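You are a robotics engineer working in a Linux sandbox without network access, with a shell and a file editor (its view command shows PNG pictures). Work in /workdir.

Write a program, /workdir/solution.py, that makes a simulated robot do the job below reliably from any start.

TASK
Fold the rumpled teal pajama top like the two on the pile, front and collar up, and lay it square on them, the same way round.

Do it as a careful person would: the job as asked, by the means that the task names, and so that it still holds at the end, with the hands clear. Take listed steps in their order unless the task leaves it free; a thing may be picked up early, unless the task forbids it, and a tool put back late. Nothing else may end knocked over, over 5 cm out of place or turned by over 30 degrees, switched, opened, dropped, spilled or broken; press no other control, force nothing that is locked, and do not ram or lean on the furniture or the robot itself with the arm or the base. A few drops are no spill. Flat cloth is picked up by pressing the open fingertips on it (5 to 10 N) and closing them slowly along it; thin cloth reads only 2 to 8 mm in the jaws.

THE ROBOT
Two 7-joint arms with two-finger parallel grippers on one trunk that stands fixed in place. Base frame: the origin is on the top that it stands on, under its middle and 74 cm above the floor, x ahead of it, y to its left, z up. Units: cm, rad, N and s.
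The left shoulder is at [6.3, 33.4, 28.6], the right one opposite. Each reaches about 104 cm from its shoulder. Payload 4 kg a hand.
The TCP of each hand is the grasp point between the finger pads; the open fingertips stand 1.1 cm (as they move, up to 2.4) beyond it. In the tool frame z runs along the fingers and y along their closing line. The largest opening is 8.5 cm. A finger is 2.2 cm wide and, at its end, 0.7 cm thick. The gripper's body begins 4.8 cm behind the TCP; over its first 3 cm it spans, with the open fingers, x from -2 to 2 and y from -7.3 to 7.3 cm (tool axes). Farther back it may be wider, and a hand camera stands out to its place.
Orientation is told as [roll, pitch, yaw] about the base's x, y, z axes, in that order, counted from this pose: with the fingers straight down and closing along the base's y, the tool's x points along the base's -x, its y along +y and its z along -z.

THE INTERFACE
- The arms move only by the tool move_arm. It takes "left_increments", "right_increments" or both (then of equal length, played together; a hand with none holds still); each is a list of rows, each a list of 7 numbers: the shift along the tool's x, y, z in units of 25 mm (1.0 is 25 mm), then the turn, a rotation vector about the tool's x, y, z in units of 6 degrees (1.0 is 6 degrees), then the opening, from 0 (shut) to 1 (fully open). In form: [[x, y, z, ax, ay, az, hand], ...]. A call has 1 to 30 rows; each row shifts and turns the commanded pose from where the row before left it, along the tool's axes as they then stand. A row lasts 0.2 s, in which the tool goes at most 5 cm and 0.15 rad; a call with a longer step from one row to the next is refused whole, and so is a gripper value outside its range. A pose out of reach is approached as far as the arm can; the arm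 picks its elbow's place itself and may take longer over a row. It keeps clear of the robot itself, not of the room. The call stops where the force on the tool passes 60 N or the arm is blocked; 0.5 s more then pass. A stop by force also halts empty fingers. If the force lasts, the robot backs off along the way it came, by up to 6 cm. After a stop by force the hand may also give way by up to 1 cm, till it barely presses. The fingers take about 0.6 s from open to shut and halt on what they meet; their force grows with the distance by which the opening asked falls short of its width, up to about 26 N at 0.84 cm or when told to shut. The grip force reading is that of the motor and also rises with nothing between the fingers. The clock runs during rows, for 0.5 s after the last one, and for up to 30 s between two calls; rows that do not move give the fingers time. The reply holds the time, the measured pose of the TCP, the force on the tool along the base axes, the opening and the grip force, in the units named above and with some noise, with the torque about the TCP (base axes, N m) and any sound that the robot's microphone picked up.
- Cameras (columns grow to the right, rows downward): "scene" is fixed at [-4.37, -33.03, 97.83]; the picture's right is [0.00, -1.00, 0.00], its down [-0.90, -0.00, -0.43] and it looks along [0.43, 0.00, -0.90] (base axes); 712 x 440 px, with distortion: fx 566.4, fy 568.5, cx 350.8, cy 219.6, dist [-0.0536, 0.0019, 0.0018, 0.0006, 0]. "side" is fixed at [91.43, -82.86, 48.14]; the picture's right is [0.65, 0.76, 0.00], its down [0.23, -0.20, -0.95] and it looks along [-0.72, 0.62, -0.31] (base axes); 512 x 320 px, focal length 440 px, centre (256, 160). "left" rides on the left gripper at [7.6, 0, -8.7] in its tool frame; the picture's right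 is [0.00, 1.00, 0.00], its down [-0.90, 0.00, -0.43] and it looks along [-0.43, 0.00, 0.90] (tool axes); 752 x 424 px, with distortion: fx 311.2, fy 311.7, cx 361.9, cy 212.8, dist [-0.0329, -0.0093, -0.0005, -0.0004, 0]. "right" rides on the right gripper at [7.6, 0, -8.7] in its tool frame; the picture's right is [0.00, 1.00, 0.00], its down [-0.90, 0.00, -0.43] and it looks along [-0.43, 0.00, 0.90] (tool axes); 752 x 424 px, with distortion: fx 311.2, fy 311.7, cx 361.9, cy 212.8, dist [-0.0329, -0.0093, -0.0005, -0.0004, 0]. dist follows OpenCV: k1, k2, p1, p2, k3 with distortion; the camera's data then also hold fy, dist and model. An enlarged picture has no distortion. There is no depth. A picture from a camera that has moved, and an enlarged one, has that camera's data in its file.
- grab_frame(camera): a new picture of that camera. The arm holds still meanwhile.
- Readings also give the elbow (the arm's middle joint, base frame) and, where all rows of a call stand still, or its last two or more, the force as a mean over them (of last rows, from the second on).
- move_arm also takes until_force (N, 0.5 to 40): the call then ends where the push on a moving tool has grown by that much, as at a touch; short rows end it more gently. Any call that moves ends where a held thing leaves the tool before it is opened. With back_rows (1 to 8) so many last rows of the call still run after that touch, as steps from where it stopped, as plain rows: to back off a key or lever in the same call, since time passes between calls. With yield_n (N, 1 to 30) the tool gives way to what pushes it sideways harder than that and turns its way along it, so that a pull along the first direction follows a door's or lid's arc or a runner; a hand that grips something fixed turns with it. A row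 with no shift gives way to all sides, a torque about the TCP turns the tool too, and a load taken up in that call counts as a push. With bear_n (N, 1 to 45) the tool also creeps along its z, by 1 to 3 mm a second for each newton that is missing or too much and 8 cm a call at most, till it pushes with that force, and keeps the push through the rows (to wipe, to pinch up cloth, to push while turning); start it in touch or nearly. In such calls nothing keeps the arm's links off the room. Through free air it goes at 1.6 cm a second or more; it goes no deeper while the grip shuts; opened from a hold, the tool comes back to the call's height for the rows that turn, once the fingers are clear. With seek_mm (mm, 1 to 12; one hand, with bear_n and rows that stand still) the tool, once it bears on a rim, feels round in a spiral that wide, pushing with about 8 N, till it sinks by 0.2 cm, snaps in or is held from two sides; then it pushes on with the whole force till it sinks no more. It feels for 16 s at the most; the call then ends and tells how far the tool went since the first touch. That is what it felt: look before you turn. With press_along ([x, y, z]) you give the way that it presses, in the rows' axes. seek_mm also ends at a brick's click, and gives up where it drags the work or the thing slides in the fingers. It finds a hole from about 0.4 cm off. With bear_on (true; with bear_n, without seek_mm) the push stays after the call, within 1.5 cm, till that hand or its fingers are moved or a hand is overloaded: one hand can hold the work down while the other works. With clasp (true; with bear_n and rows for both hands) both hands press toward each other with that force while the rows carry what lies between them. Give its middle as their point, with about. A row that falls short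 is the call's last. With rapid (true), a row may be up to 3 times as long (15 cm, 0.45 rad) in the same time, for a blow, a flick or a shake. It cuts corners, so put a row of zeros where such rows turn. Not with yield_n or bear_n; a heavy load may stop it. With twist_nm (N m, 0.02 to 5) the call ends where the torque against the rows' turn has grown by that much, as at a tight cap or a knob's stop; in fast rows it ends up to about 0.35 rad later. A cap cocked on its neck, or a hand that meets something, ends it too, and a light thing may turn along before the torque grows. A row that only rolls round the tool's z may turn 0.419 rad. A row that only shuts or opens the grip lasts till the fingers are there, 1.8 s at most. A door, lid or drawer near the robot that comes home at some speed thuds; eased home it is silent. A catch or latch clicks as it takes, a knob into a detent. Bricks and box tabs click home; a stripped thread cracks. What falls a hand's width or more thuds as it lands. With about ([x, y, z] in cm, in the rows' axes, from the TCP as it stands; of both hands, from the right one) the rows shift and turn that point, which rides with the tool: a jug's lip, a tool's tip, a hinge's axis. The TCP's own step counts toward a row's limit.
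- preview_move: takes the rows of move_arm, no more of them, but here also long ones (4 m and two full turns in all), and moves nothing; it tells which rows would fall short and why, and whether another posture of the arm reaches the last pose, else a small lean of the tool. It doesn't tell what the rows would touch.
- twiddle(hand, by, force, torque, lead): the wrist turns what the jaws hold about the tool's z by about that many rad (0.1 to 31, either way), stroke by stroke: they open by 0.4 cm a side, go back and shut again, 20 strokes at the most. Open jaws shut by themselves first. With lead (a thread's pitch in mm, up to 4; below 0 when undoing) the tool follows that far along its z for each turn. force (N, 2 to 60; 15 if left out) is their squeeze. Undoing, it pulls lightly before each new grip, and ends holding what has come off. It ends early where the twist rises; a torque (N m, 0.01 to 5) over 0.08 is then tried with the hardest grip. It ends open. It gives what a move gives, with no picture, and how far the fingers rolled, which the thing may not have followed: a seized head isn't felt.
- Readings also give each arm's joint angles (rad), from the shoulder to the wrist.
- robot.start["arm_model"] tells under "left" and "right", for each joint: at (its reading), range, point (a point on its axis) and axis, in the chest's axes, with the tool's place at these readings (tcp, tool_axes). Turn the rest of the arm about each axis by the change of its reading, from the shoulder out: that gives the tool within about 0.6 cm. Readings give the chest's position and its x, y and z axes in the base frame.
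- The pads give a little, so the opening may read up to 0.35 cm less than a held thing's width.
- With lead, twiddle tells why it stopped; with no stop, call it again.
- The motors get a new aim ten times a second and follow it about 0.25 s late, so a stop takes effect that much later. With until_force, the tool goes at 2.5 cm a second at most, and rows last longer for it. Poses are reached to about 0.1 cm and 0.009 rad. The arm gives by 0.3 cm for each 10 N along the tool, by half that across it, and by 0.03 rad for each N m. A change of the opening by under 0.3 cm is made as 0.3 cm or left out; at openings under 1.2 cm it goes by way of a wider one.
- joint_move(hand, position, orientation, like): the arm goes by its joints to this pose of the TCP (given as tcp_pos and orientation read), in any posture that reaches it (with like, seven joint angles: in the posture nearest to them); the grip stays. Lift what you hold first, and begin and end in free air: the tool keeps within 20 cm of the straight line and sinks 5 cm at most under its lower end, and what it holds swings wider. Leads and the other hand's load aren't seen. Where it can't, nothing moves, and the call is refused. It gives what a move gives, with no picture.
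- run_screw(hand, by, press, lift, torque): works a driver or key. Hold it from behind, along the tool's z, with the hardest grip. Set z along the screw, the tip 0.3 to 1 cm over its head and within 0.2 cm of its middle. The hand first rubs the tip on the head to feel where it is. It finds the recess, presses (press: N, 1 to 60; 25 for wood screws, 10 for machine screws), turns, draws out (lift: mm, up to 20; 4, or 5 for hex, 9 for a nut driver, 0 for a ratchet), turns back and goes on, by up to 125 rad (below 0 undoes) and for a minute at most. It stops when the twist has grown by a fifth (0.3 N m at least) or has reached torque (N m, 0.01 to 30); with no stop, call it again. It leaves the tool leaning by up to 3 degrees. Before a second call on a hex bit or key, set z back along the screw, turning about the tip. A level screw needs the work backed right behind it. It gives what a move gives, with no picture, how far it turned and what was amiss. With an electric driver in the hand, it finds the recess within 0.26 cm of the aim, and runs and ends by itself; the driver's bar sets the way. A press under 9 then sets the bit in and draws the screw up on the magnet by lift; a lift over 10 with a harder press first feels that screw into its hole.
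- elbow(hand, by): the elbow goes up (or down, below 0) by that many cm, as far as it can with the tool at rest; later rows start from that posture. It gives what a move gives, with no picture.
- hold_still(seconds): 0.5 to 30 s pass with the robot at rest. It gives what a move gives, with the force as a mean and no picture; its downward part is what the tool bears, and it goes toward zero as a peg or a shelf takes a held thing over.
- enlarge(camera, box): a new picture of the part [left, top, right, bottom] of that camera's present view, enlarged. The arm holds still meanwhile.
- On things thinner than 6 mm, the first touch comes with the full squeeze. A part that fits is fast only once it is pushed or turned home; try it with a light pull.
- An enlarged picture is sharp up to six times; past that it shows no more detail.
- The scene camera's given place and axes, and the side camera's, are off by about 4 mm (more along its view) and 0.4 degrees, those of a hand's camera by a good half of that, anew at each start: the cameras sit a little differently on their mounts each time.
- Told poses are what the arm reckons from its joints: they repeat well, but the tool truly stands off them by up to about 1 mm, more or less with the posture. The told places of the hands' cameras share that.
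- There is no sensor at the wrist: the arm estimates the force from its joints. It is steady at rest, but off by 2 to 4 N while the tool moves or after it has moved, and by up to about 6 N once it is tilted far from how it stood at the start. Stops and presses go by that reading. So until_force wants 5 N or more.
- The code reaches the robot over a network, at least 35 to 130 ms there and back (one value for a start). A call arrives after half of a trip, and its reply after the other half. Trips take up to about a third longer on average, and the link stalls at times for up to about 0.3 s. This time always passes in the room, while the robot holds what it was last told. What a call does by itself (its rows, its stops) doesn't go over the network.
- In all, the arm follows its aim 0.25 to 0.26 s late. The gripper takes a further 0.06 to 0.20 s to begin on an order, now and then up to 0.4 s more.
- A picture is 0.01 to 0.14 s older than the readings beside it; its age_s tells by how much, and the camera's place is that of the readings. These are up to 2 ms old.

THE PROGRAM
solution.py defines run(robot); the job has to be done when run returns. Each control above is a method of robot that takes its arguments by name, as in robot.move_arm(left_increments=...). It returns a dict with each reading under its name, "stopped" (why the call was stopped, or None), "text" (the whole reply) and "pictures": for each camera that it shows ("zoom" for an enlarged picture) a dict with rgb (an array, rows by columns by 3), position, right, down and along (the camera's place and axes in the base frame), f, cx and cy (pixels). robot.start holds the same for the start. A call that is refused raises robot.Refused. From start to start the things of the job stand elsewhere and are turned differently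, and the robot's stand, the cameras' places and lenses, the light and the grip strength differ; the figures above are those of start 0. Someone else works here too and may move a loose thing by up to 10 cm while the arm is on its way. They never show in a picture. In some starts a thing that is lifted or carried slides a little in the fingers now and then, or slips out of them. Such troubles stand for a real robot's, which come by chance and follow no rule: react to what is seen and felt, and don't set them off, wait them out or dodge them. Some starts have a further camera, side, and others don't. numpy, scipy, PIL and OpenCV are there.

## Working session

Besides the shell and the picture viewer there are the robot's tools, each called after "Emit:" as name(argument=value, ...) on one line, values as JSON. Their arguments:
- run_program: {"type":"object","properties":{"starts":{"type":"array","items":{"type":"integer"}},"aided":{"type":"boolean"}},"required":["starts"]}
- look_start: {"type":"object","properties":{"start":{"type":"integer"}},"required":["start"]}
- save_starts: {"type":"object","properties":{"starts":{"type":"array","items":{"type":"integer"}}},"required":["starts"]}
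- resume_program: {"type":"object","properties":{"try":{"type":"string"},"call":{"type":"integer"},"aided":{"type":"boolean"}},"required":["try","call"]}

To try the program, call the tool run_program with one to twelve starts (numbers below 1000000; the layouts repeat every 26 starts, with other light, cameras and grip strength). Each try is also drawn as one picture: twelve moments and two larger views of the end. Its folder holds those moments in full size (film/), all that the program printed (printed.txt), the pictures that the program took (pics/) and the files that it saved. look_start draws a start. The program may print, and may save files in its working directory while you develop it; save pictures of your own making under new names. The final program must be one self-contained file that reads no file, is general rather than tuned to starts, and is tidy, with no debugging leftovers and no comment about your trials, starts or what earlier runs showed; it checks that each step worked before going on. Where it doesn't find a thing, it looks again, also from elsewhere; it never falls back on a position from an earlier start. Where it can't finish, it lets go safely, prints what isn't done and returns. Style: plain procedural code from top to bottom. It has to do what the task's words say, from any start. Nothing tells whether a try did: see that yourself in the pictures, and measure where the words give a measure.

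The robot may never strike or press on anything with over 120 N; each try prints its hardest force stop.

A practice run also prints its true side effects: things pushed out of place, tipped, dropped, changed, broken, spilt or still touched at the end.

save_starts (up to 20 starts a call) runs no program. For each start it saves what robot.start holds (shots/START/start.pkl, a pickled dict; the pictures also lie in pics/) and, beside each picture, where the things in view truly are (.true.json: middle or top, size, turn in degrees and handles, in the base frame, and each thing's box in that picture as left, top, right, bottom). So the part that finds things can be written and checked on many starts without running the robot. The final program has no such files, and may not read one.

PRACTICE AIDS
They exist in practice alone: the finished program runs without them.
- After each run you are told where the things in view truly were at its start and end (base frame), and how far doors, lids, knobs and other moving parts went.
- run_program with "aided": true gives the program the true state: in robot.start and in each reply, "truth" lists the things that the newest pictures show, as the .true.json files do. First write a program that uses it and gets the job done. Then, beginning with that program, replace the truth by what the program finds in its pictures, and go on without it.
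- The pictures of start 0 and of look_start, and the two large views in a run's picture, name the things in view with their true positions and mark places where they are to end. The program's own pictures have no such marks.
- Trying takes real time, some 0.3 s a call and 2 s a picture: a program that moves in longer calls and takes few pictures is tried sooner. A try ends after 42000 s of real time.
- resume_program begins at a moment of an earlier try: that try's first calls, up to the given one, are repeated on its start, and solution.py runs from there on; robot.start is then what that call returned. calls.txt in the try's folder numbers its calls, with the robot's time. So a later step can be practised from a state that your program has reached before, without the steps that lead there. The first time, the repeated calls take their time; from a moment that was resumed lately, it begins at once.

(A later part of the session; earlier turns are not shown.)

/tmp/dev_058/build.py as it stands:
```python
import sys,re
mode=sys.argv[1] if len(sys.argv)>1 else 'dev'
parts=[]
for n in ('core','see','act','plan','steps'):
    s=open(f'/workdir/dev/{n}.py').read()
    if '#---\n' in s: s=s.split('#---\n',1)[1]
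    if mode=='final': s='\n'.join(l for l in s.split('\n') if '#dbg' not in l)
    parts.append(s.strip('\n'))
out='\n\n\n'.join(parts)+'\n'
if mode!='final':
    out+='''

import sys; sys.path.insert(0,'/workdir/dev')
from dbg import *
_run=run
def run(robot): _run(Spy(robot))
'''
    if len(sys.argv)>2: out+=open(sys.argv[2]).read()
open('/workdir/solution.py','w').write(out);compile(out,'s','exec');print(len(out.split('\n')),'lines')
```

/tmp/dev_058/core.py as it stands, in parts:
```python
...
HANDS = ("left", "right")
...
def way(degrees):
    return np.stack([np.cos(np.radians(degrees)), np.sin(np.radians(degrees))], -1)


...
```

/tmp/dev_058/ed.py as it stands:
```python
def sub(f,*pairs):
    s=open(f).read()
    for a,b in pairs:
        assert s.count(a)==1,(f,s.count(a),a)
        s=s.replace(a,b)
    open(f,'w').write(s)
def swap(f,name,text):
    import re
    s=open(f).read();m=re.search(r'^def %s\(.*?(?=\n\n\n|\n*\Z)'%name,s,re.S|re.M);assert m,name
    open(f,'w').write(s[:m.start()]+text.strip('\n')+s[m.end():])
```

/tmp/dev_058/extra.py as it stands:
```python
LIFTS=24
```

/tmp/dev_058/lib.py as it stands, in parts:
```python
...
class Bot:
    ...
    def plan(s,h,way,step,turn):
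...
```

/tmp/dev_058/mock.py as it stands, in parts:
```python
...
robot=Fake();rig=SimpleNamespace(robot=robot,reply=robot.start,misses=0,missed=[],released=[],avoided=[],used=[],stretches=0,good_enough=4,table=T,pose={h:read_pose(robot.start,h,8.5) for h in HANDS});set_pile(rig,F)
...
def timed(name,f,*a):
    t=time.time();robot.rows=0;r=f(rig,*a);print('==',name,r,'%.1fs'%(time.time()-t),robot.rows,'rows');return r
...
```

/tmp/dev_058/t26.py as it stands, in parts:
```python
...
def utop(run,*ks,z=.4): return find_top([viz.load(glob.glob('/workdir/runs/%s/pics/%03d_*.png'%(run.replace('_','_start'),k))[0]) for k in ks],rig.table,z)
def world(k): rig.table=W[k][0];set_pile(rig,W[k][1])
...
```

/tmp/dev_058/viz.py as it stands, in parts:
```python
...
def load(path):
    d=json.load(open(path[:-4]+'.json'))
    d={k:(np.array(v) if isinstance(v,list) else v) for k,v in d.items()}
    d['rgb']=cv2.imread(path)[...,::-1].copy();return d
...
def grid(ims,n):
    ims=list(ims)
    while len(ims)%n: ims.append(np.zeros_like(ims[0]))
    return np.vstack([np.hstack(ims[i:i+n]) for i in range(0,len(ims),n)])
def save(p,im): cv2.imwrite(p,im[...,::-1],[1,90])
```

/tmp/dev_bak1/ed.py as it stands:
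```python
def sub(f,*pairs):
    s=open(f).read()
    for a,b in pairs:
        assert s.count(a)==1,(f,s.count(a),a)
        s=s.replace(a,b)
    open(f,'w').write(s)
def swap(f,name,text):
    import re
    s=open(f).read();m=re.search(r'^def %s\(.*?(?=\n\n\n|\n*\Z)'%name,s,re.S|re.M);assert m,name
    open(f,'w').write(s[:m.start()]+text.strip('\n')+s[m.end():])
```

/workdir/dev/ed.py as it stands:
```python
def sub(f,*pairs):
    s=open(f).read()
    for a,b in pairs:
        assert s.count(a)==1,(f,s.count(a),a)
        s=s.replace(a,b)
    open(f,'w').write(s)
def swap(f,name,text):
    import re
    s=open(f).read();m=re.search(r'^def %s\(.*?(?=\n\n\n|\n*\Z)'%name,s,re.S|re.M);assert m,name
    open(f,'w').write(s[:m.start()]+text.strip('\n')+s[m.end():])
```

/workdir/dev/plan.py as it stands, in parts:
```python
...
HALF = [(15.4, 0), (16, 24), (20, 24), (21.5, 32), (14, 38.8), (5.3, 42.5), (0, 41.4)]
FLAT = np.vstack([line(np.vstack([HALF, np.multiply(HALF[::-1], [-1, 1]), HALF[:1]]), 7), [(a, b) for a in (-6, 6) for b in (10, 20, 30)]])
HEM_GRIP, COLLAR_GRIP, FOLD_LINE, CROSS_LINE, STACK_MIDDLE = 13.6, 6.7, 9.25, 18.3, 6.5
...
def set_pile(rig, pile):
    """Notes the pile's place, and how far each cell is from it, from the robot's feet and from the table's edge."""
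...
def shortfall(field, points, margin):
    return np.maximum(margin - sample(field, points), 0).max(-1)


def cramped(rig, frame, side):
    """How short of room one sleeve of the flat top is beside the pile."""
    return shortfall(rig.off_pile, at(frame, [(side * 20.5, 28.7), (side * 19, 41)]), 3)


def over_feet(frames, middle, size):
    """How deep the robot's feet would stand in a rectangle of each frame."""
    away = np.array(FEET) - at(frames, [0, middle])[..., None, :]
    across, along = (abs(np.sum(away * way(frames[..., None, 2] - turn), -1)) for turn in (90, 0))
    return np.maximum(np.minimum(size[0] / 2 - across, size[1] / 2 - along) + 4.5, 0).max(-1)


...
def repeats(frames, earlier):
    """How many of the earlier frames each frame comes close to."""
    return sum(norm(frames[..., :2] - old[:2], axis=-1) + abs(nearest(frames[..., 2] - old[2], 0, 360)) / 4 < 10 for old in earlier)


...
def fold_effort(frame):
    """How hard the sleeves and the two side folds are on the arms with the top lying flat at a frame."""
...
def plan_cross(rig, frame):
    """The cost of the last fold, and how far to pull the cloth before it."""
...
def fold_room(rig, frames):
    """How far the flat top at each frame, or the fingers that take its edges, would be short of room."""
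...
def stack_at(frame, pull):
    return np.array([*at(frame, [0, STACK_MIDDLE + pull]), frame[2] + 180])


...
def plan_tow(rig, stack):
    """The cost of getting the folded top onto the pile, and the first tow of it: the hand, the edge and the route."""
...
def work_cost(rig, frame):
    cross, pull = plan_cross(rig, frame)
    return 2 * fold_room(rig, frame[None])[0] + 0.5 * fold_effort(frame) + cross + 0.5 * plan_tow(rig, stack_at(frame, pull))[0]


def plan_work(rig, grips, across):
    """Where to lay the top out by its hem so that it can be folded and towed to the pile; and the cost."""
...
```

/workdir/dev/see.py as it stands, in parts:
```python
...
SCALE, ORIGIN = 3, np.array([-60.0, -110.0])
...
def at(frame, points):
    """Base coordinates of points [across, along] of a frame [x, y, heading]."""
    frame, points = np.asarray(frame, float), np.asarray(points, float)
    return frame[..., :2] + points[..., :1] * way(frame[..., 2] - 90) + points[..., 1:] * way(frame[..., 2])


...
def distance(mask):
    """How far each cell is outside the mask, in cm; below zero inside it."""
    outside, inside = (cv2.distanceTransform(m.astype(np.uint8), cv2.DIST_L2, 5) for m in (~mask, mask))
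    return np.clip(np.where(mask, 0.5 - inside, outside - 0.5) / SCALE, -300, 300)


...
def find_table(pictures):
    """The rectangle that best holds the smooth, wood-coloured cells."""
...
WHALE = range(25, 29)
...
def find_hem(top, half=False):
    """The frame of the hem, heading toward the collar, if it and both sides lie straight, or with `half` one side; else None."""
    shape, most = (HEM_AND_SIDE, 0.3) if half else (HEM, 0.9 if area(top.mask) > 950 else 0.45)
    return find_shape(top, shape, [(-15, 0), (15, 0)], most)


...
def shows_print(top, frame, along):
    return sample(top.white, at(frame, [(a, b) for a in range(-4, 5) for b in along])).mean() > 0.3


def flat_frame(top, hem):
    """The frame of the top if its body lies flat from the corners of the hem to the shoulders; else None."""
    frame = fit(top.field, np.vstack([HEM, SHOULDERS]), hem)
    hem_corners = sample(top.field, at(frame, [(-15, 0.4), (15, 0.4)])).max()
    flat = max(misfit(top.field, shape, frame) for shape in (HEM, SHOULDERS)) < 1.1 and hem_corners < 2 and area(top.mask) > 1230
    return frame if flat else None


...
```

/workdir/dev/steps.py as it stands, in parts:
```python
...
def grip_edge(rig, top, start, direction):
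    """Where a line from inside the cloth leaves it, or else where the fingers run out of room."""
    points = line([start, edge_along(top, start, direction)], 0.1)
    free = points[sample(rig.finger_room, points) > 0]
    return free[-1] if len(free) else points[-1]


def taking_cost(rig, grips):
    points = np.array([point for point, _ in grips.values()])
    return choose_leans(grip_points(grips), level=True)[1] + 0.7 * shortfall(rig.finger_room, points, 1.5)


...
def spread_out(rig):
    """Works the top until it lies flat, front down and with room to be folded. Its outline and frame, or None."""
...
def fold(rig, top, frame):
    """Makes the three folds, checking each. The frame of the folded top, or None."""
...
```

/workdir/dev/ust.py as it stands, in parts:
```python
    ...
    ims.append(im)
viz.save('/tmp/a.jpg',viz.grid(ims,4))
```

```bash
cd /workdir/dev; cat > t28.py <<'E'
from t26 import *
import plan
robot.say=lambda *a:0
old=plan.fold_room
def new(rig, frames):
    fingers = at(frames[:, None], [(s * a, b) for s in (1, -1) for a, b in ((16, 2.2), (20.5, 28.7), (COLLAR_GRIP, 42.3), (HEM_GRIP, -1))])
    cloth = at(frames[:, None], FLAT)
    cost = shortfall(rig.room, cloth[:, abs(FLAT[:, 0]) < 17], 0.5) + 0.1 * shortfall(rig.room, cloth, 5) + over_feet(frames, 19, (30, 43))
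    cost += 1.5 * repeats(frames, rig.avoided) + 0.7 * shortfall(rig.off_pile, fingers, 4.5)
    return cost + shortfall(rig.off_feet, fingers, 2.6) + 0.5*shortfall(rig.floor, fingers, 0.7) + 0.2 * shortfall(rig.room, fingers, 4.5)
ims=[]
for L,run,k in ((2,'058_132',445),(2,'058_132',109),(14,'058_144',301),(14,'058_144',127),(5,'058_144',301),(24,'058_144',127)):
    world(L);t=utop(run,k);frame=find_hem(t);flip = -1 if shows_print(t, frame, WHALE) else 1
    S=5;im=cv2.resize(np.dstack([(rig.room>0)*120+100]*3).astype('u1'),None,fx=S/3,fy=S/3);px=lambda P:np.round((P-ORIGIN)[:,::-1]*S).astype('i4')
    for fr,col in ((old,(255,0,0)),(new,(0,0,255))):
        plan.fold_room=fr;P=[]
        for hands in (HANDS, HANDS[::-1]):
            sides = dict(zip(hands, (-HEM_GRIP, HEM_GRIP)))
            grips = {h: (grip_edge(rig, t, at(frame, [a, 9]), -way(frame[2])), way(frame[2])) for h, a in sides.items()}
            taking = taking_cost(rig, grips)
            if taking<5:
                c,p=plan_work(rig, grips, {h: flip * a * 1.02 for h, a in sides.items()});P.append((c+taking,c,p))
        if not P: continue
        _,c,p=min(P,key=lambda x:x[0]);f=np.array([*at(p,[0,-2.3]),p[2]]);print(L,k,round(c,1),p,'work %.1f'%work_cost(rig,f),[round(cramped(rig,f,s),1) for s in (-1,1)])
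        cv2.polylines(im,[px(at(f,FLAT[:-6]))],True,col)
    ims.append(im[(60-15)*S:(60+85)*S,(110-55)*S:(110+55)*S][::-1,::-1].copy())
viz.save('/tmp/a.jpg',viz.grid(ims,3))
E
python3 t28.py
```

```text
2 445 14.3 [  9.   -0.8 -43.   42. ] work 12.3 [np.float32(6.7), np.float32(0.0)]
2 445 17.9 [ 22.2 -14.  101.5  42. ] work 11.4 [np.float32(0.0), np.float32(0.0)]
2 109 14.3 [  9.   -0.8 -43.   42. ] work 12.3 [np.float32(6.7), np.float32(0.0)]
2 109 18.2 [ 22.2 -14.  101.5  42. ] work 11.4 [np.float32(0.0), np.float32(0.0)]
14 301 6.9 [ 10.2  -5.6 -44.5  42. ] work 4.2 [np.float32(0.0), np.float32(0.0)]
14 301 7.8 [ 10.2  -6.2 -44.5  42. ] work 4.7 [np.float32(0.0), np.float32(0.0)]
14 127 5.3 [ 10.8  -5.  -44.5  42. ] work 4.4 [np.float32(0.0), np.float32(0.0)]
14 127 7.8 [ 10.2  -6.2 -44.5  42. ] work 4.7 [np.float32(0.0), np.float32(0.0)]
5 301 3.5 [  33.6   16.  -103.    42. ] work 3.3 [np.float32(0.0), np.float32(0.0)]
5 301 3.3 [  37.2   17.8 -113.    47. ] work 3.1 [np.float32(0.0), np.float32(0.0)]
24 127 7.1 [  7.8  -5.  -38.5  42. ] work 4.8 [np.float32(0.0), np.float32(0.0)]
24 127 7.4 [  7.8  -5.  -38.5  42. ] work 5.1 [np.float32(0.0), np.float32(0.0)]
```

View /tmp/a.jpg

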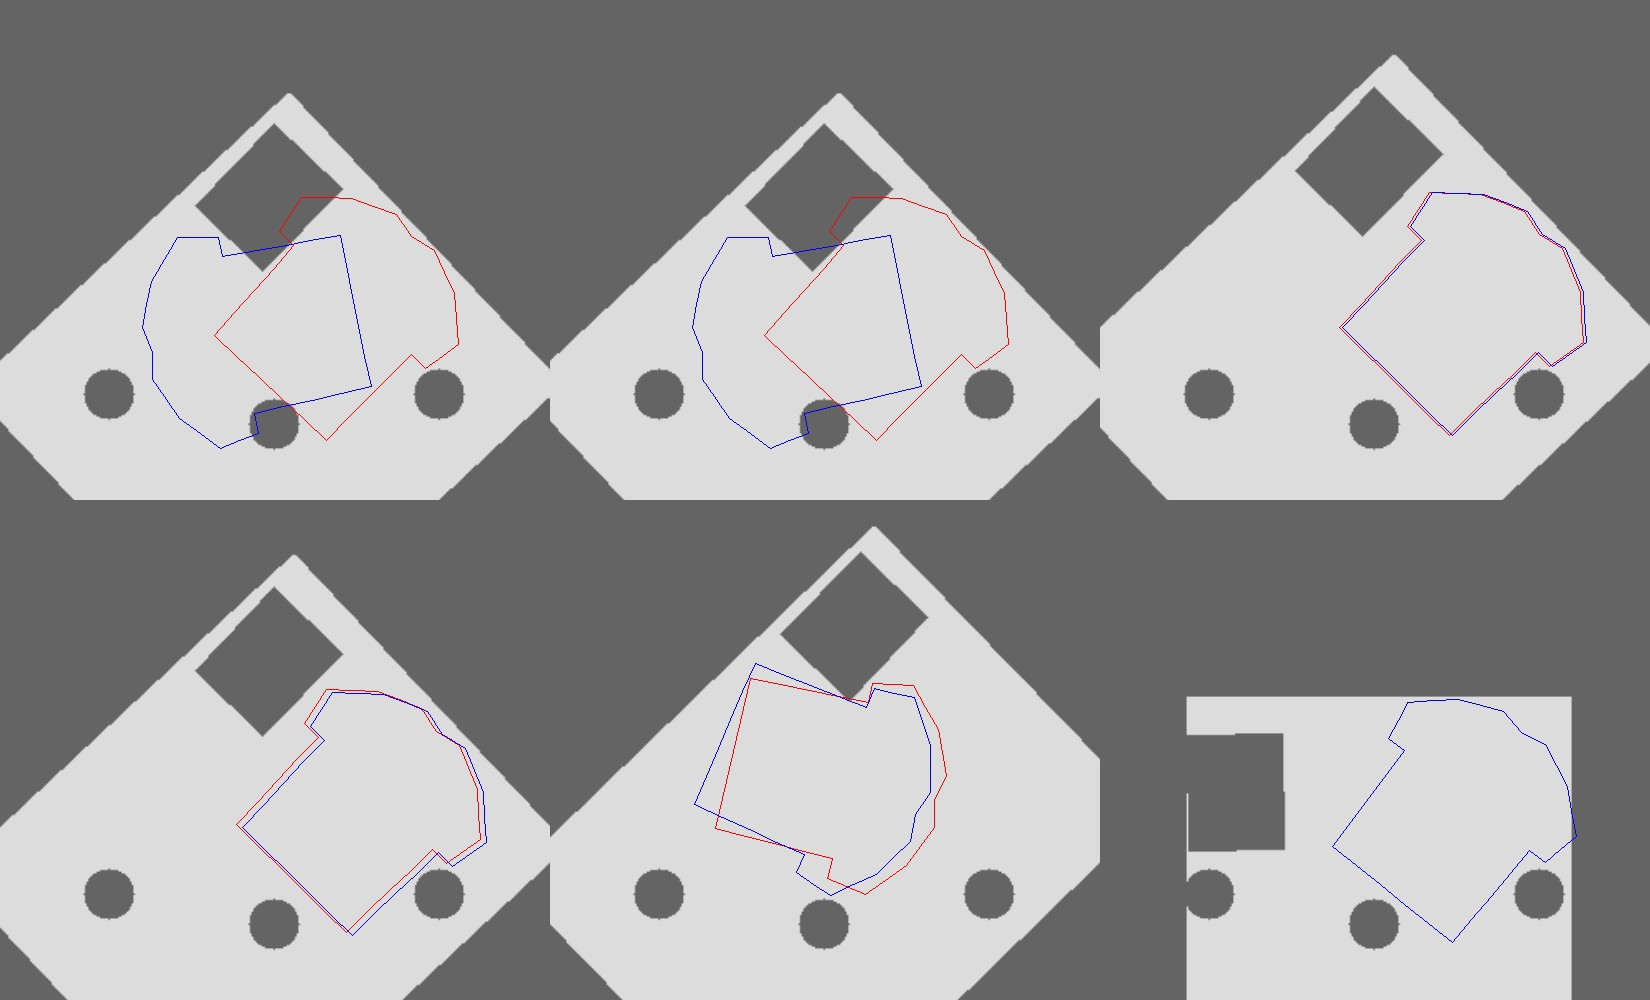

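```bash
cd /workdir/dev; cat > /tmp/e.py <<'E'
from ed import *
sub('t28.py',('+ 0.7 * shortfall(rig.off_pile, fingers, 4.5)','+ 0.3 * shortfall(rig.off_pile, fingers, 4.5)'),
 ('shortfall(rig.off_feet, fingers, 2.6) + 0.5*shortfall(rig.floor, fingers, 0.7)','shortfall(rig.off_feet, fingers, 2.6) + 0.5*shortfall(rig.floor, fingers, 0)'),
 (",(5,'058_144',301),(24,'058_144',127)",""),
 ("world(L);","world(L);T0=rig.table;rig.table=find_table([viz.load(f) for f in sorted(glob.glob('/workdir/runs/'+run.replace('_','_start')+'/pics/0[012][0-9]_*.png')) if '/000_' not in f]);set_pile(rig,rig.pile);"),
 ("(rig.room>0)*120+100","(rig.room>0)*100+100+T0*40"),("S=5;","S=4;"),("grid(ims,3)","grid(ims,4)"))
E
PYTHONPATH=. python3 /tmp/e.py; python3 t28.py; cat > t29.py <<'E'
from t26 import *
world(14)
for k in (127,144,321,369,421,473,644,763,835,869):
    t=utop('058_144',k);f=find_hem(t);print(k,f,f is not None and flat_frame(t,f),f is not None and [round(cramped(rig,f,s),1) for s in (-1,1)])
E
python3 t29.py
```

```text
2 445 11.7 [  9.6  -1.4 -43.   42. ] work 9.6 [np.float32(6.7), np.float32(0.0)]
2 445 17.5 [  5.4  -5.6 -34.5  42. ] work 14.5 [np.float32(4.6), np.float32(0.0)]
2 109 11.7 [  9.6  -1.4 -43.   42. ] work 9.6 [np.float32(6.7), np.float32(0.0)]
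2 109 17.5 [  5.4  -5.6 -34.5  42. ] work 14.5 [np.float32(4.6), np.float32(0.0)]
14 301 7.0 [  9.   -5.6 -41.5  42. ] work 4.4 [np.float32(0.0), np.float32(0.0)]
14 301 7.9 [  7.2  -6.2 -34.5  42. ] work 5.5 [np.float32(1.1), np.float32(0.0)]
14 127 5.3 [  9.   -3.8 -28.5  42. ] work 5.0 [np.float32(7.4), np.float32(0.0)]
14 127 6.6 [  8.4  -5.  -40.   42. ] work 5.3 [np.float32(0.0), np.float32(0.0)]
127 [ 13.3  -1.4 -46.1] [ 13.3  -1.4 -46.1] [np.float32(3.0), np.float32(0.0)]
144 [  7.2  -2.3 -26.5] [  7.6  -2.5 -26.6] [np.float32(9.0), np.float32(0.0)]
321 [ 11.2   0.7 -39.4] [ 11.5   0.5 -39.9] [np.float32(6.4), np.float32(0.0)]
369 [  7.   -1.9 -32.6] [  7.   -1.9 -32.3] [np.float32(5.5), np.float32(0.0)]
421 [  5.8  -4.8 -24.3] [  5.8  -4.8 -24.3] [np.float32(7.4), np.float32(0.0)]
473 [  4.4  -4.9 -30.4] [  3.9  -4.7 -29.4] [np.float32(3.0), np.float32(0.0)]
644 [ 5.2  2.8 37.7] [ 5.7  3.1 38. ] [np.float32(0.0), np.float32(4.1)]
763 [ 3.3  3.3 33.2] [ 3.5  3.5 33.4] [np.float32(0.0), np.float32(5.3)]
835 [ 4.9  2.2 34.7] [ 5.5  2.6 34.5] [np.float32(0.0), np.float32(6.3)]
869 [  7.   -5.2 -27.1] [  6.9  -5.  -27.9] [np.float32(6.5), np.float32(0.0)]
```

View /tmp/a.jpg

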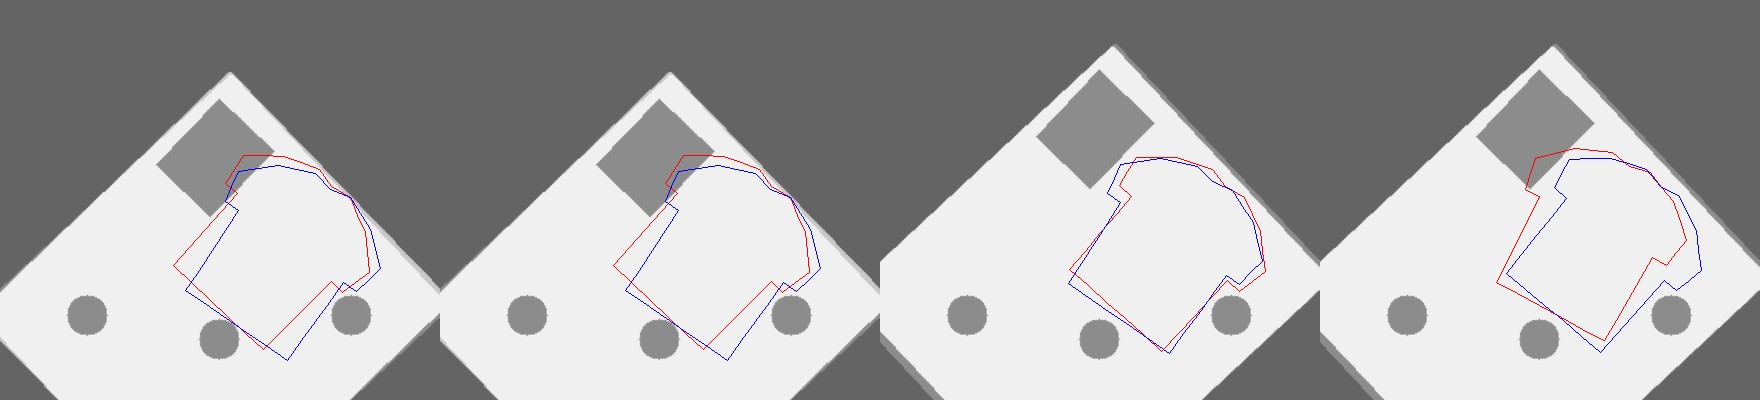

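```bash
cd /workdir/dev; cat > /tmp/e.py <<'E'
from ed import *
sub('plan.py',('''    cost += 1.5 * repeats(frames, rig.avoided)
    return cost + shortfall(rig.finger_room, fingers, 0) + 0.2 * shortfall(rig.finger_room, fingers, 3)
''','''    cost += shortfall(rig.off_feet, fingers, 2.6) + 0.5 * shortfall(rig.floor, fingers, 0) + 0.3 * shortfall(rig.off_pile, fingers, 4.5)
    return cost + 0.2 * shortfall(rig.room, fingers, 4.5) + 1.5 * repeats(frames, rig.avoided)
'''))
E
PYTHONPATH=. python3 /tmp/e.py; python3 mock.py | grep == ; cat > t30.py <<'E'
from t26 import *
world(2);t=utop('058_132',281);f=flat_frame(t,find_hem(t));rig.good_enough=30;rig.lifts_left=5;rig.expected=t.middle
steps.look=lambda *a:t
r=spread_out(rig);L=[utop('058_132',k,z=.6) for k in (654,654,663)];steps.look=lambda *a:L.pop(0)
print(fold(rig,*r))
E
python3 t30.py; echo "LIFTS=36" > extra.py; python3 build.py dev extra.py
```

```text
== corner None 2.3s 55 rows
== ends True 6.1s 55 rows
== hem True 7.8s 48 rows
== sleeves True 5.0s 53 rows
== side True 0.1s 25 rows
== side True 0.1s 22 rows
== cross True 0.2s 32 rows
== cross True 0.2s 35 rows
== tow [ 84.2 -30.9 136. ] 0.0s 95 rows
== sq None 0.0s 32 rows
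== snap None 0.0s 2 rows
>> STATE mid [ 23.4 -15.7] 0.5 area 1310.44 hem [  6.7  -3.5 -36.6] misfit 0.19737725 0.26326695 reach -17.46 17.2 cramped 6.235513 0.0 print False flat True True
>> chest [  6.7  -3.5 -36.6] hem [  6.7  -3.5 -36.6]
>> hem option ('left', 'right') 1 0.67 18.12 [ 22.2 -14.  101.5  42. ]
>> hem option ('right', 'left') 1 2.4 18.16 [ 22.2 -14.  101.5  42. ]
>> lay {'left': array([14.1,  7.9]), 'right': array([ -2.1, -13.9])} [ 22.2 -14.  101.5  42. ] [-13.872, 13.872] 43 turn [138.1 138.1]
>> STATE mid [ 23.4 -15.7] 0.5 area 1310.44 hem [  6.7  -3.5 -36.6] misfit 0.19737725 0.26326695 reach -17.46 17.2 cramped 6.235513 0.0 print False flat True True
>> chest [  6.7  -3.5 -36.6] hem [  6.7  -3.5 -36.6]
>> hem option ('left', 'right') 1 0.67 18.12 [ 22.2 -14.  101.5  42. ]
>> hem option ('right', 'left') 1 2.4 18.16 [ 22.2 -14.  101.5  42. ]
>> lay {'left': array([14.1,  7.9]), 'right': array([ -2.1, -13.9])} [ 22.2 -14.  101.5  42. ] [-13.872, 13.872] 43 turn [138.1 138.1]
>> STATE mid [ 23.4 -15.7] 0.5 area 1310.44 hem [  6.7  -3.5 -36.6] misfit 0.19737725 0.26326695 reach -17.46 17.2 cramped 6.235513 0.0 print False flat True True
>> chest [  6.7  -3.5 -36.6] hem [  6.7  -3.5 -36.6]
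>> hem option ('left', 'right') 1 0.67 18.12 [ 22.2 -14.  101.5  42. ]
>> hem option ('right', 'left') 1 2.4 18.16 [ 22.2 -14.  101.5  42. ]
>> lay {'left': array([14.1,  7.9]), 'right': array([ -2.1, -13.9])} [ 22.2 -14.  101.5  42. ] [-13.872, 13.872] 43 turn [138.1 138.1]
>> STATE mid [ 23.4 -15.7] 0.5 area 1310.44 hem [  6.7  -3.5 -36.6] misfit 0.19737725 0.26326695 reach -17.46 17.2 cramped 6.235513 0.0 print False flat True True
>> chest [  6.7  -3.5 -36.6] hem [  6.7  -3.5 -36.6]
>> lay {'right': array([ 25.9, -36.2]), 'left': array([ 41.7, -14.5])} [  34.2   -6.8 -135.5   31. ] [np.float64(14.68505859610788), np.float64(-14.68505859610788)] 41 turn [ 59.7 105. ]
>> STATE mid [ 23.4 -15.7] 0.5 area 1310.44 hem [  6.7  -3.5 -36.6] misfit 0.19737725 0.26326695 reach -17.46 17.2 cramped 6.235513 0.0 print False flat True True
>> chest [  6.7  -3.5 -36.6] hem [  6.7  -3.5 -36.6]
>> hem option ('left', 'right') 1 0.67 18.12 [ 22.2 -14.  101.5  42. ]
>> hem option ('right', 'left') 1 2.4 18.16 [ 22.2 -14.  101.5  42. ]
>> lay {'left': array([14.1,  7.9]), 'right': array([ -2.1, -13.9])} [ 22.2 -14.  101.5  42. ] [-13.872, 13.872] 43 turn [138.1 138.1]
>> STATE mid [ 23.4 -15.7] 0.5 area 1310.44 hem [  6.7  -3.5 -36.6] misfit 0.19737725 0.26326695 reach -17.46 17.2 cramped 6.235513 0.0 print False flat True True
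1367 lines
Traceback (most recent call last):
  File "/workdir/dev/t30.py", line 5, in <module>
    print(fold(rig,*r))
          ~~~~^^^^^^^^
TypeError: Value after * must be an iterable, not NoneType
```

```bash
cd /workdir/dev; cat > t31.py <<'E'
from t26 import *
world(2)
for p in ([22.2,-14,101.5],[5.4,-5.6,-34.5],[8.6,-5,-36.7],[7.8,-3.6,-36.6],[7.2,-4,-42],[9,-.8,-43]):
    p=np.array(p);f=np.array([*at(p,[0,-2.3]),p[2]]);frames=f[None]
    fingers = at(frames[:, None], [(s * a, b) for s in (1, -1) for a, b in ((16, 2.2), (20.5, 28.7), (COLLAR_GRIP, 42.3), (HEM_GRIP, -1))])
    cloth = at(frames[:, None], FLAT);body=cloth[:, abs(FLAT[:, 0]) < 17]
    c=plan_cross(rig,f)
    print(p,'body pile/floor/feet',*[shortfall(F,body,.5) for F in (rig.off_pile,-distance(rig.table),rig.off_feet)],'overfeet',over_feet(frames, 19, (30, 43)),'fingers feet/floor/pile',shortfall(rig.off_feet, fingers, 2.6),shortfall(rig.floor, fingers, 0),shortfall(rig.off_pile, fingers, 4.5),'room',fold_room(rig,frames),'effort %.1f cross %.1f tow %.1f total %.1f'%(fold_effort(f),c[0],plan_tow(rig,stack_at(f,c[1]))[0],work_cost(rig,f)))
E
python3 t31.py
```

```text
[ 22.2 -14.  101.5] body pile/floor/feet [1.8] [0.] [1.5] overfeet [0.5] fingers feet/floor/pile [0.] [0.] [0.2] room [3.2] effort 2.6 cross 1.1 tow 4.7 total 11.2
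[  5.4  -5.6 -34.5] body pile/floor/feet [0.] [1.] [0.] overfeet [1.7] fingers feet/floor/pile [0.] [0.6] [6.1] room [6.8] effort 0.9 cross 1.1 tow 3.4 total 16.8
[  8.6  -5.  -36.7] body pile/floor/feet [0.] [2.9] [0.] overfeet [0.] fingers feet/floor/pile [0.] [2.4] [7.6] room [8.8] effort 0.5 cross 0.9 tow 3.4 total 20.5
[  7.8  -3.6 -36.6] body pile/floor/feet [0.] [1.3] [0.] overfeet [0.9] fingers feet/floor/pile [0.] [0.8] [8.2] room [7.7] effort 0.8 cross 1.0 tow 3.5 total 18.6
[  7.2  -4.  -42. ] body pile/floor/feet [0.] [1.1] [0.] overfeet [1.3] fingers feet/floor/pile [0.] [0.4] [5.1] room [5.8] effort 3.2 cross 1.2 tow 3.5 total 16.1
[  9.   -0.8 -43. ] body pile/floor/feet [0.] [0.1] [0.1] overfeet [2.2] fingers feet/floor/pile [0.] [0.] [8.2] room [7.3] effort 2.6 cross 1.2 tow 3.5 total 18.9
```

```bash
cd /workdir/dev; cat > /tmp/e.py <<'E'
from ed import *
sub('plan.py',('''    cloth = at(frames[:, None], FLAT)
    cost = shortfall(rig.room, cloth[:, abs(FLAT[:, 0]) < 17], 0.5) + 0.1 * shortfall(rig.room, cloth, 5) + over_feet(frames, 19, (30, 43))
''','''    cloth = at(frames[:, None], FLAT)
    body = cloth[:, abs(FLAT[:, 0]) < 17]
    cost = shortfall(rig.clear, body, 0.5) + shortfall(rig.floor, body, -0.5) + 0.1 * shortfall(rig.room, cloth, 5) + over_feet(frames, 19, (30, 43))
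'''),('HALF[:1]]), 7)','HALF[:1]]), 4)'))
sub('t30.py',("utop('058_132',281)","utop('058_132',281,286)"))
E
PYTHONPATH=. python3 /tmp/e.py; python3 t31.py | sed 's/body.*room/room/'; python3 t30.py; cat > t32.py <<'E'
from t26 import *
for L,run,k in ((2,'058_132',445),(2,'058_132',109),(2,'058_132',281),(14,'058_144',301),(14,'058_144',127)):
    world(L);t=utop(run,k);rig.used=[];timed('hem',lay_by_hem,t,find_hem(t))
E
python3 t32.py | grep -v ">> lay"
```

```text
[ 22.2 -14.  101.5] room [5.5] effort 2.6 cross 1.1 tow 4.7 total 15.6
[  5.4  -5.6 -34.5] room [5.8] effort 0.9 cross 1.1 tow 3.4 total 14.8
[  8.6  -5.  -36.7] room [8.7] effort 0.5 cross 0.9 tow 3.4 total 20.2
[  7.8  -3.6 -36.6] room [8.] effort 0.8 cross 1.0 tow 3.5 total 19.2
[  7.2  -4.  -42. ] room [4.8] effort 3.2 cross 1.2 tow 3.5 total 14.1
[  9.   -0.8 -43. ] room [7.8] effort 2.6 cross 1.2 tow 3.5 total 19.9
>> STATE mid [ 23.4 -15.6] 0.5 area 1300.44 hem [  6.7  -3.5 -36.6] misfit 0.19737725 0.32841524 reach -17.46 16.6 cramped 6.235513 0.0 print False flat True True
>> chest [  6.7  -3.5 -36.6] hem [  6.7  -3.5 -36.6]
>> hem option ('left', 'right') 1 0.67 16.67 [  9.   -3.2 -45.5  42. ]
>> hem option ('right', 'left') 1 2.4 17.86 [  9.   -3.2 -45.5  47. ]
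>> lay {'left': array([14.1,  7.9]), 'right': array([ -2.1, -13.9])} [  9.   -3.2 -45.5  42. ] [-13.872, 13.872] 43 turn [-8.9 -8.9]
>> STATE mid [ 23.4 -15.6] 0.5 area 1300.44 hem [  6.7  -3.5 -36.6] misfit 0.19737725 0.32841524 reach -17.46 16.6 cramped 6.235513 0.0 print False flat True True
>> chest [  6.7  -3.5 -36.6] hem [  6.7  -3.5 -36.6]
>> hem option ('left', 'right') 1 0.67 16.67 [  9.   -3.2 -45.5  42. ]
>> hem option ('right', 'left') 1 2.4 17.86 [  9.   -3.2 -45.5  47. ]
>> lay {'left': array([14.1,  7.9]), 'right': array([ -2.1, -13.9])} [  9.   -3.2 -45.5  42. ] [-13.872, 13.872] 43 turn [-8.9 -8.9]
>> STATE mid [ 23.4 -15.6] 0.5 area 1300.44 hem [  6.7  -3.5 -36.6] misfit 0.19737725 0.32841524 reach -17.46 16.6 cramped 6.235513 0.0 print False flat True True
>> chest [  6.7  -3.5 -36.6] hem [  6.7  -3.5 -36.6]
>> hem option ('left', 'right') 1 0.67 16.67 [  9.   -3.2 -45.5  42. ]
>> hem option ('right', 'left') 1 2.4 17.86 [  9.   -3.2 -45.5  47. ]
>> lay {'left': array([14.1,  7.9]), 'right': array([ -2.1, -13.9])} [  9.   -3.2 -45.5  42. ] [-13.872, 13.872] 43 turn [-8.9 -8.9]
>> STATE mid [ 23.4 -15.6] 0.5 area 1300.44 hem [  6.7  -3.5 -36.6] misfit 0.19737725 0.32841524 reach -17.46 16.6 cramped 6.235513 0.0 print False flat True True
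>> chest [  6.7  -3.5 -36.6] hem [  6.7  -3.5 -36.6]
>> lay {'right': array([ 26.6, -35.8]), 'left': array([ 41.7, -14.5])} [  34.2   -6.8 -135.5   31. ] [np.float64(14.313415773311352), np.float64(-14.313415773311352)] 41 turn [ 52.6 105. ]
>> STATE mid [ 23.4 -15.6] 0.5 area 1300.44 hem [  6.7  -3.5 -36.6] misfit 0.19737725 0.32841524 reach -17.46 16.6 cramped 6.235513 0.0 print False flat True True
>> chest [  6.7  -3.5 -36.6] hem [  6.7  -3.5 -36.6]
>> hem option ('left', 'right') 1 0.67 16.67 [  9.   -3.2 -45.5  42. ]
>> hem option ('right', 'left') 1 2.4 17.86 [  9.   -3.2 -45.5  47. ]
>> lay {'left': array([14.1,  7.9]), 'right': array([ -2.1, -13.9])} [  9.   -3.2 -45.5  42. ] [-13.872, 13.872] 43 turn [-8.9 -8.9]
>> STATE mid [ 23.4 -15.6] 0.5 area 1300.44 hem [  6.7  -3.5 -36.6] misfit 0.19737725 0.32841524 reach -17.46 16.6 cramped 6.235513 0.0 print False flat True True
>> hem option ('left', 'right') 1 3.96 16.74 [  9.   -3.2 -45.5  42. ]
>> hem option ('right', 'left') 1 0.0 17.51 [  9.   -3.2 -45.5  47. ]
== hem True 32.1s 70 rows
>> hem option ('left', 'right') -1 1.47 17.49 [  9.   -3.2 -45.5  47. ]
>> hem option ('right', 'left') -1 3.58 16.66 [  9.   -3.2 -45.5  42. ]
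== hem True 30.7s 72 rows
>> hem option ('left', 'right') 1 0.67 16.67 [  9.   -3.2 -45.5  42. ]
>> hem option ('right', 'left') 1 2.4 17.86 [  9.   -3.2 -45.5  47. ]
== hem True 31.2s 55 rows
>> hem option ('left', 'right') 1 3.47 6.29 [  9.   -5.  -41.5  42. ]
>> hem option ('right', 'left') 1 0.0 7.63 [  7.8  -5.6 -40.   42. ]
== hem True 29.6s 74 rows
>> hem option ('left', 'right') -1 0.07 7.63 [  7.8  -5.6 -40.   42. ]
>> hem option ('right', 'left') -1 1.43 6.29 [  9.   -5.  -41.5  42. ]
== hem True 28.8s 74 rowsTraceback (most recent call last):
  File "/workdir/dev/t30.py", line 5, in <module>
    print(fold(rig,*r))
          ~~~~^^^^^^^^
TypeError: Value after * must be an iterable, not NoneType
```

```bash
cd /workdir/dev; ls -la; wc -l core.py see.py act.py plan.py steps.py; cat build.py; cat extra.py
```

```text
total 4576
drwxr-xr-x 3 agent agent    4096 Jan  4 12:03 .
drwxr-xr-x 7 agent agent    4096 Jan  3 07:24 ..
drwxr-xr-x 2 agent agent    4096 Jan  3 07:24 __pycache__
-rw-r--r-- 1 agent agent    6627 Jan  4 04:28 act.py
-rw-r--r-- 1 agent agent     731 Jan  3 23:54 acts.py
-rw-r--r-- 1 agent agent     436 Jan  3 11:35 addside.py
-rw-r--r-- 1 agent agent     646 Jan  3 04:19 build.py
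-rw-r--r-- 1 agent agent     602 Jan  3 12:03 cling.py
-rw-r--r-- 1 agent agent   10913 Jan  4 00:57 core.py
-rw-r--r-- 1 agent agent     912 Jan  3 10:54 cut.py
-rw-r--r-- 1 agent agent    2137 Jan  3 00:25 dbg.py
-rw-r--r-- 1 agent agent     358 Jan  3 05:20 ed.py
-rw-r--r-- 1 agent agent    2714 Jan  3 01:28 exp.py
-rw-r--r-- 1 agent agent       9 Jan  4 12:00 extra.py
-rw-r--r-- 1 agent agent    1052 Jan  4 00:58 fin.py
-rw-r--r-- 1 agent agent     691 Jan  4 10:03 fixed.py
-rw-r--r-- 1 agent agent    1101 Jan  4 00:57 flats.py
-rw-r--r-- 1 agent agent    1425 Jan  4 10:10 fst.py
-rw-r--r-- 1 agent agent    1697 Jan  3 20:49 land.py
-rw-r--r-- 1 agent agent    1091 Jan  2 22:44 lay.py
-rw-r--r-- 1 agent agent    9128 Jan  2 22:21 lib.py
-rw-r--r-- 1 agent agent    9235 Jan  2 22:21 lib_old.py
-rw-r--r-- 1 agent agent    1013 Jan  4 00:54 meet.py
-rw-r--r-- 1 agent agent    2592 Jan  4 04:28 mock.py
-rw-r--r-- 1 agent agent     763 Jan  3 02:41 mosaic.py
-rwxr-xr-x 1 agent agent     242 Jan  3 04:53 notes.sh
-rw-r--r-- 1 agent agent   15432 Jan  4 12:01 plan.py
-rw-r--r-- 1 agent agent     641 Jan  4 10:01 pmove.py
-rw-r--r-- 1 agent agent    1590 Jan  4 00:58 pst.py
-rwxr-xr-x 1 agent agent     271 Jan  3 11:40 res.sh
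-rw-r--r-- 1 agent agent   13652 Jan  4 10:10 see.py
-rw-r--r-- 1 agent agent    2178 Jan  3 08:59 seq.py
-rw-r--r-- 1 agent agent     635 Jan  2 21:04 show.py
-rw-r--r-- 1 agent agent    1534 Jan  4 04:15 st2.py
-rw-r--r-- 1 agent agent    2638 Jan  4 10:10 stages.py
-rw-r--r-- 1 agent agent    1354 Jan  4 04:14 states.py
-rw-r--r-- 1 agent agent   22910 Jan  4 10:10 steps.py
-rw-r--r-- 1 agent agent    1549 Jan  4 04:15 sv.py
-rw-r--r-- 1 agent agent    1095 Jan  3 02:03 t1.py
-rw-r--r-- 1 agent agent     949 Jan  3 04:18 t10.py
-rw-r--r-- 1 agent agent    1155 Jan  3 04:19 t11.py
-rw-r--r-- 1 agent agent     631 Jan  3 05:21 t12.py
-rw-r--r-- 1 agent agent     988 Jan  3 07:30 t13.py
-rw-r--r-- 1 agent agent     879 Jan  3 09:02 t14.py
-rw-r--r-- 1 agent agent    2176 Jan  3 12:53 t15.py
-rw-r--r-- 1 agent agent     226 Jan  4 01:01 t16.py
-rw-r--r-- 1 agent agent    1100 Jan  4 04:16 t17.py
-rw-r--r-- 1 agent agent     536 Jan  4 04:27 t18.py
-rw-r--r-- 1 agent agent     633 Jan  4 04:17 t19.py
-rw-r--r-- 1 agent agent    1300 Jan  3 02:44 t2.py
-rw-r--r-- 1 agent agent    1589 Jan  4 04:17 t20.py
-rw-r--r-- 1 agent agent    1066 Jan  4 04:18 t21.py
-rw-r--r-- 1 agent agent     789 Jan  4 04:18 t22.py
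-rw-r--r-- 1 agent agent     960 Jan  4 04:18 t23.py
-rw-r--r-- 1 agent agent     713 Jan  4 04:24 t24.py
-rw-r--r-- 1 agent agent     431 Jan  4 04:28 t25.py
-rw-r--r-- 1 agent agent    1488 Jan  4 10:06 t26.py
-rw-r--r-- 1 agent agent    1170 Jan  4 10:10 t27.py
-rw-r--r-- 1 agent agent    2043 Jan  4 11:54 t28.py
-rw-r--r-- 1 agent agent     225 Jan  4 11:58 t29.py
-rw-r--r-- 1 agent agent     881 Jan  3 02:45 t3.py
-rw-r--r-- 1 agent agent     280 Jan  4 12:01 t30.py
-rw-r--r-- 1 agent agent     879 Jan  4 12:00 t31.py
-rw-r--r-- 1 agent agent     205 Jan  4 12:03 t32.py
-rw-r--r-- 1 agent agent    1317 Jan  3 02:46 t4.py
-rw-r--r-- 1 agent agent    1095 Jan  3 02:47 t5.py
-rw-r--r-- 1 agent agent     976 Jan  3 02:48 t6.py
-rw-r--r-- 1 agent agent     409 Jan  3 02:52 t7.py
-rw-r--r-- 1 agent agent    1474 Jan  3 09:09 t8.py
-rw-r--r-- 1 agent agent     429 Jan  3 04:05 t9.py
-rw-r--r-- 1 agent agent    1041 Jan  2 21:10 tops.py
-rw-r--r-- 1 agent agent    1098 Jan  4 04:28 tw.py
-rw-r--r-- 1 agent agent     418 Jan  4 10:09 ucalls.py
-rw-r--r-- 1 agent agent    1102 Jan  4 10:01 useq.py
-rw-r--r-- 1 agent agent    1747 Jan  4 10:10 ust.py
-rw-r--r-- 1 agent agent    1105 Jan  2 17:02 viz.py
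-rw-r--r-- 1 agent agent 4278262 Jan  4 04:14 worlds.pkl
-rw-r--r-- 1 agent agent     478 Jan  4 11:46 x.py
-rw-r--r-- 1 agent agent    1748 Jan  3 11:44 x1.py
-rw-r--r-- 1 agent agent    1719 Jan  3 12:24 x2.py
-rw-r--r-- 1 agent agent    1748 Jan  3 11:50 x_full.py
-rw-r--r-- 1 agent agent    1186 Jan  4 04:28 xh.py
  225 core.py
  288 see.py
  139 act.py
  276 plan.py
  434 steps.py
 1362 total
import sys,re
mode=sys.argv[1] if len(sys.argv)>1 else 'dev'
parts=[]
for n in ('core','see','act','plan','steps'):
    s=open(f'/workdir/dev/{n}.py').read()
    if '#---\n' in s: s=s.split('#---\n',1)[1]
    if mode=='final': s='\n'.join(l for l in s.split('\n') if '#dbg' not in l)
    parts.append(s.strip('\n'))
out='\n\n\n'.join(parts)+'\n'
if mode!='final':
    out+='''

import sys; sys.path.insert(0,'/workdir/dev')
from dbg import *
_run=run
def run(robot): _run(Spy(robot))
'''
    if len(sys.argv)>2: out+=open(sys.argv[2]).read()
open('/workdir/solution.py','w').write(out);compile(out,'s','exec');print(len(out.split('\n')),'lines')
LIFTS=36
```

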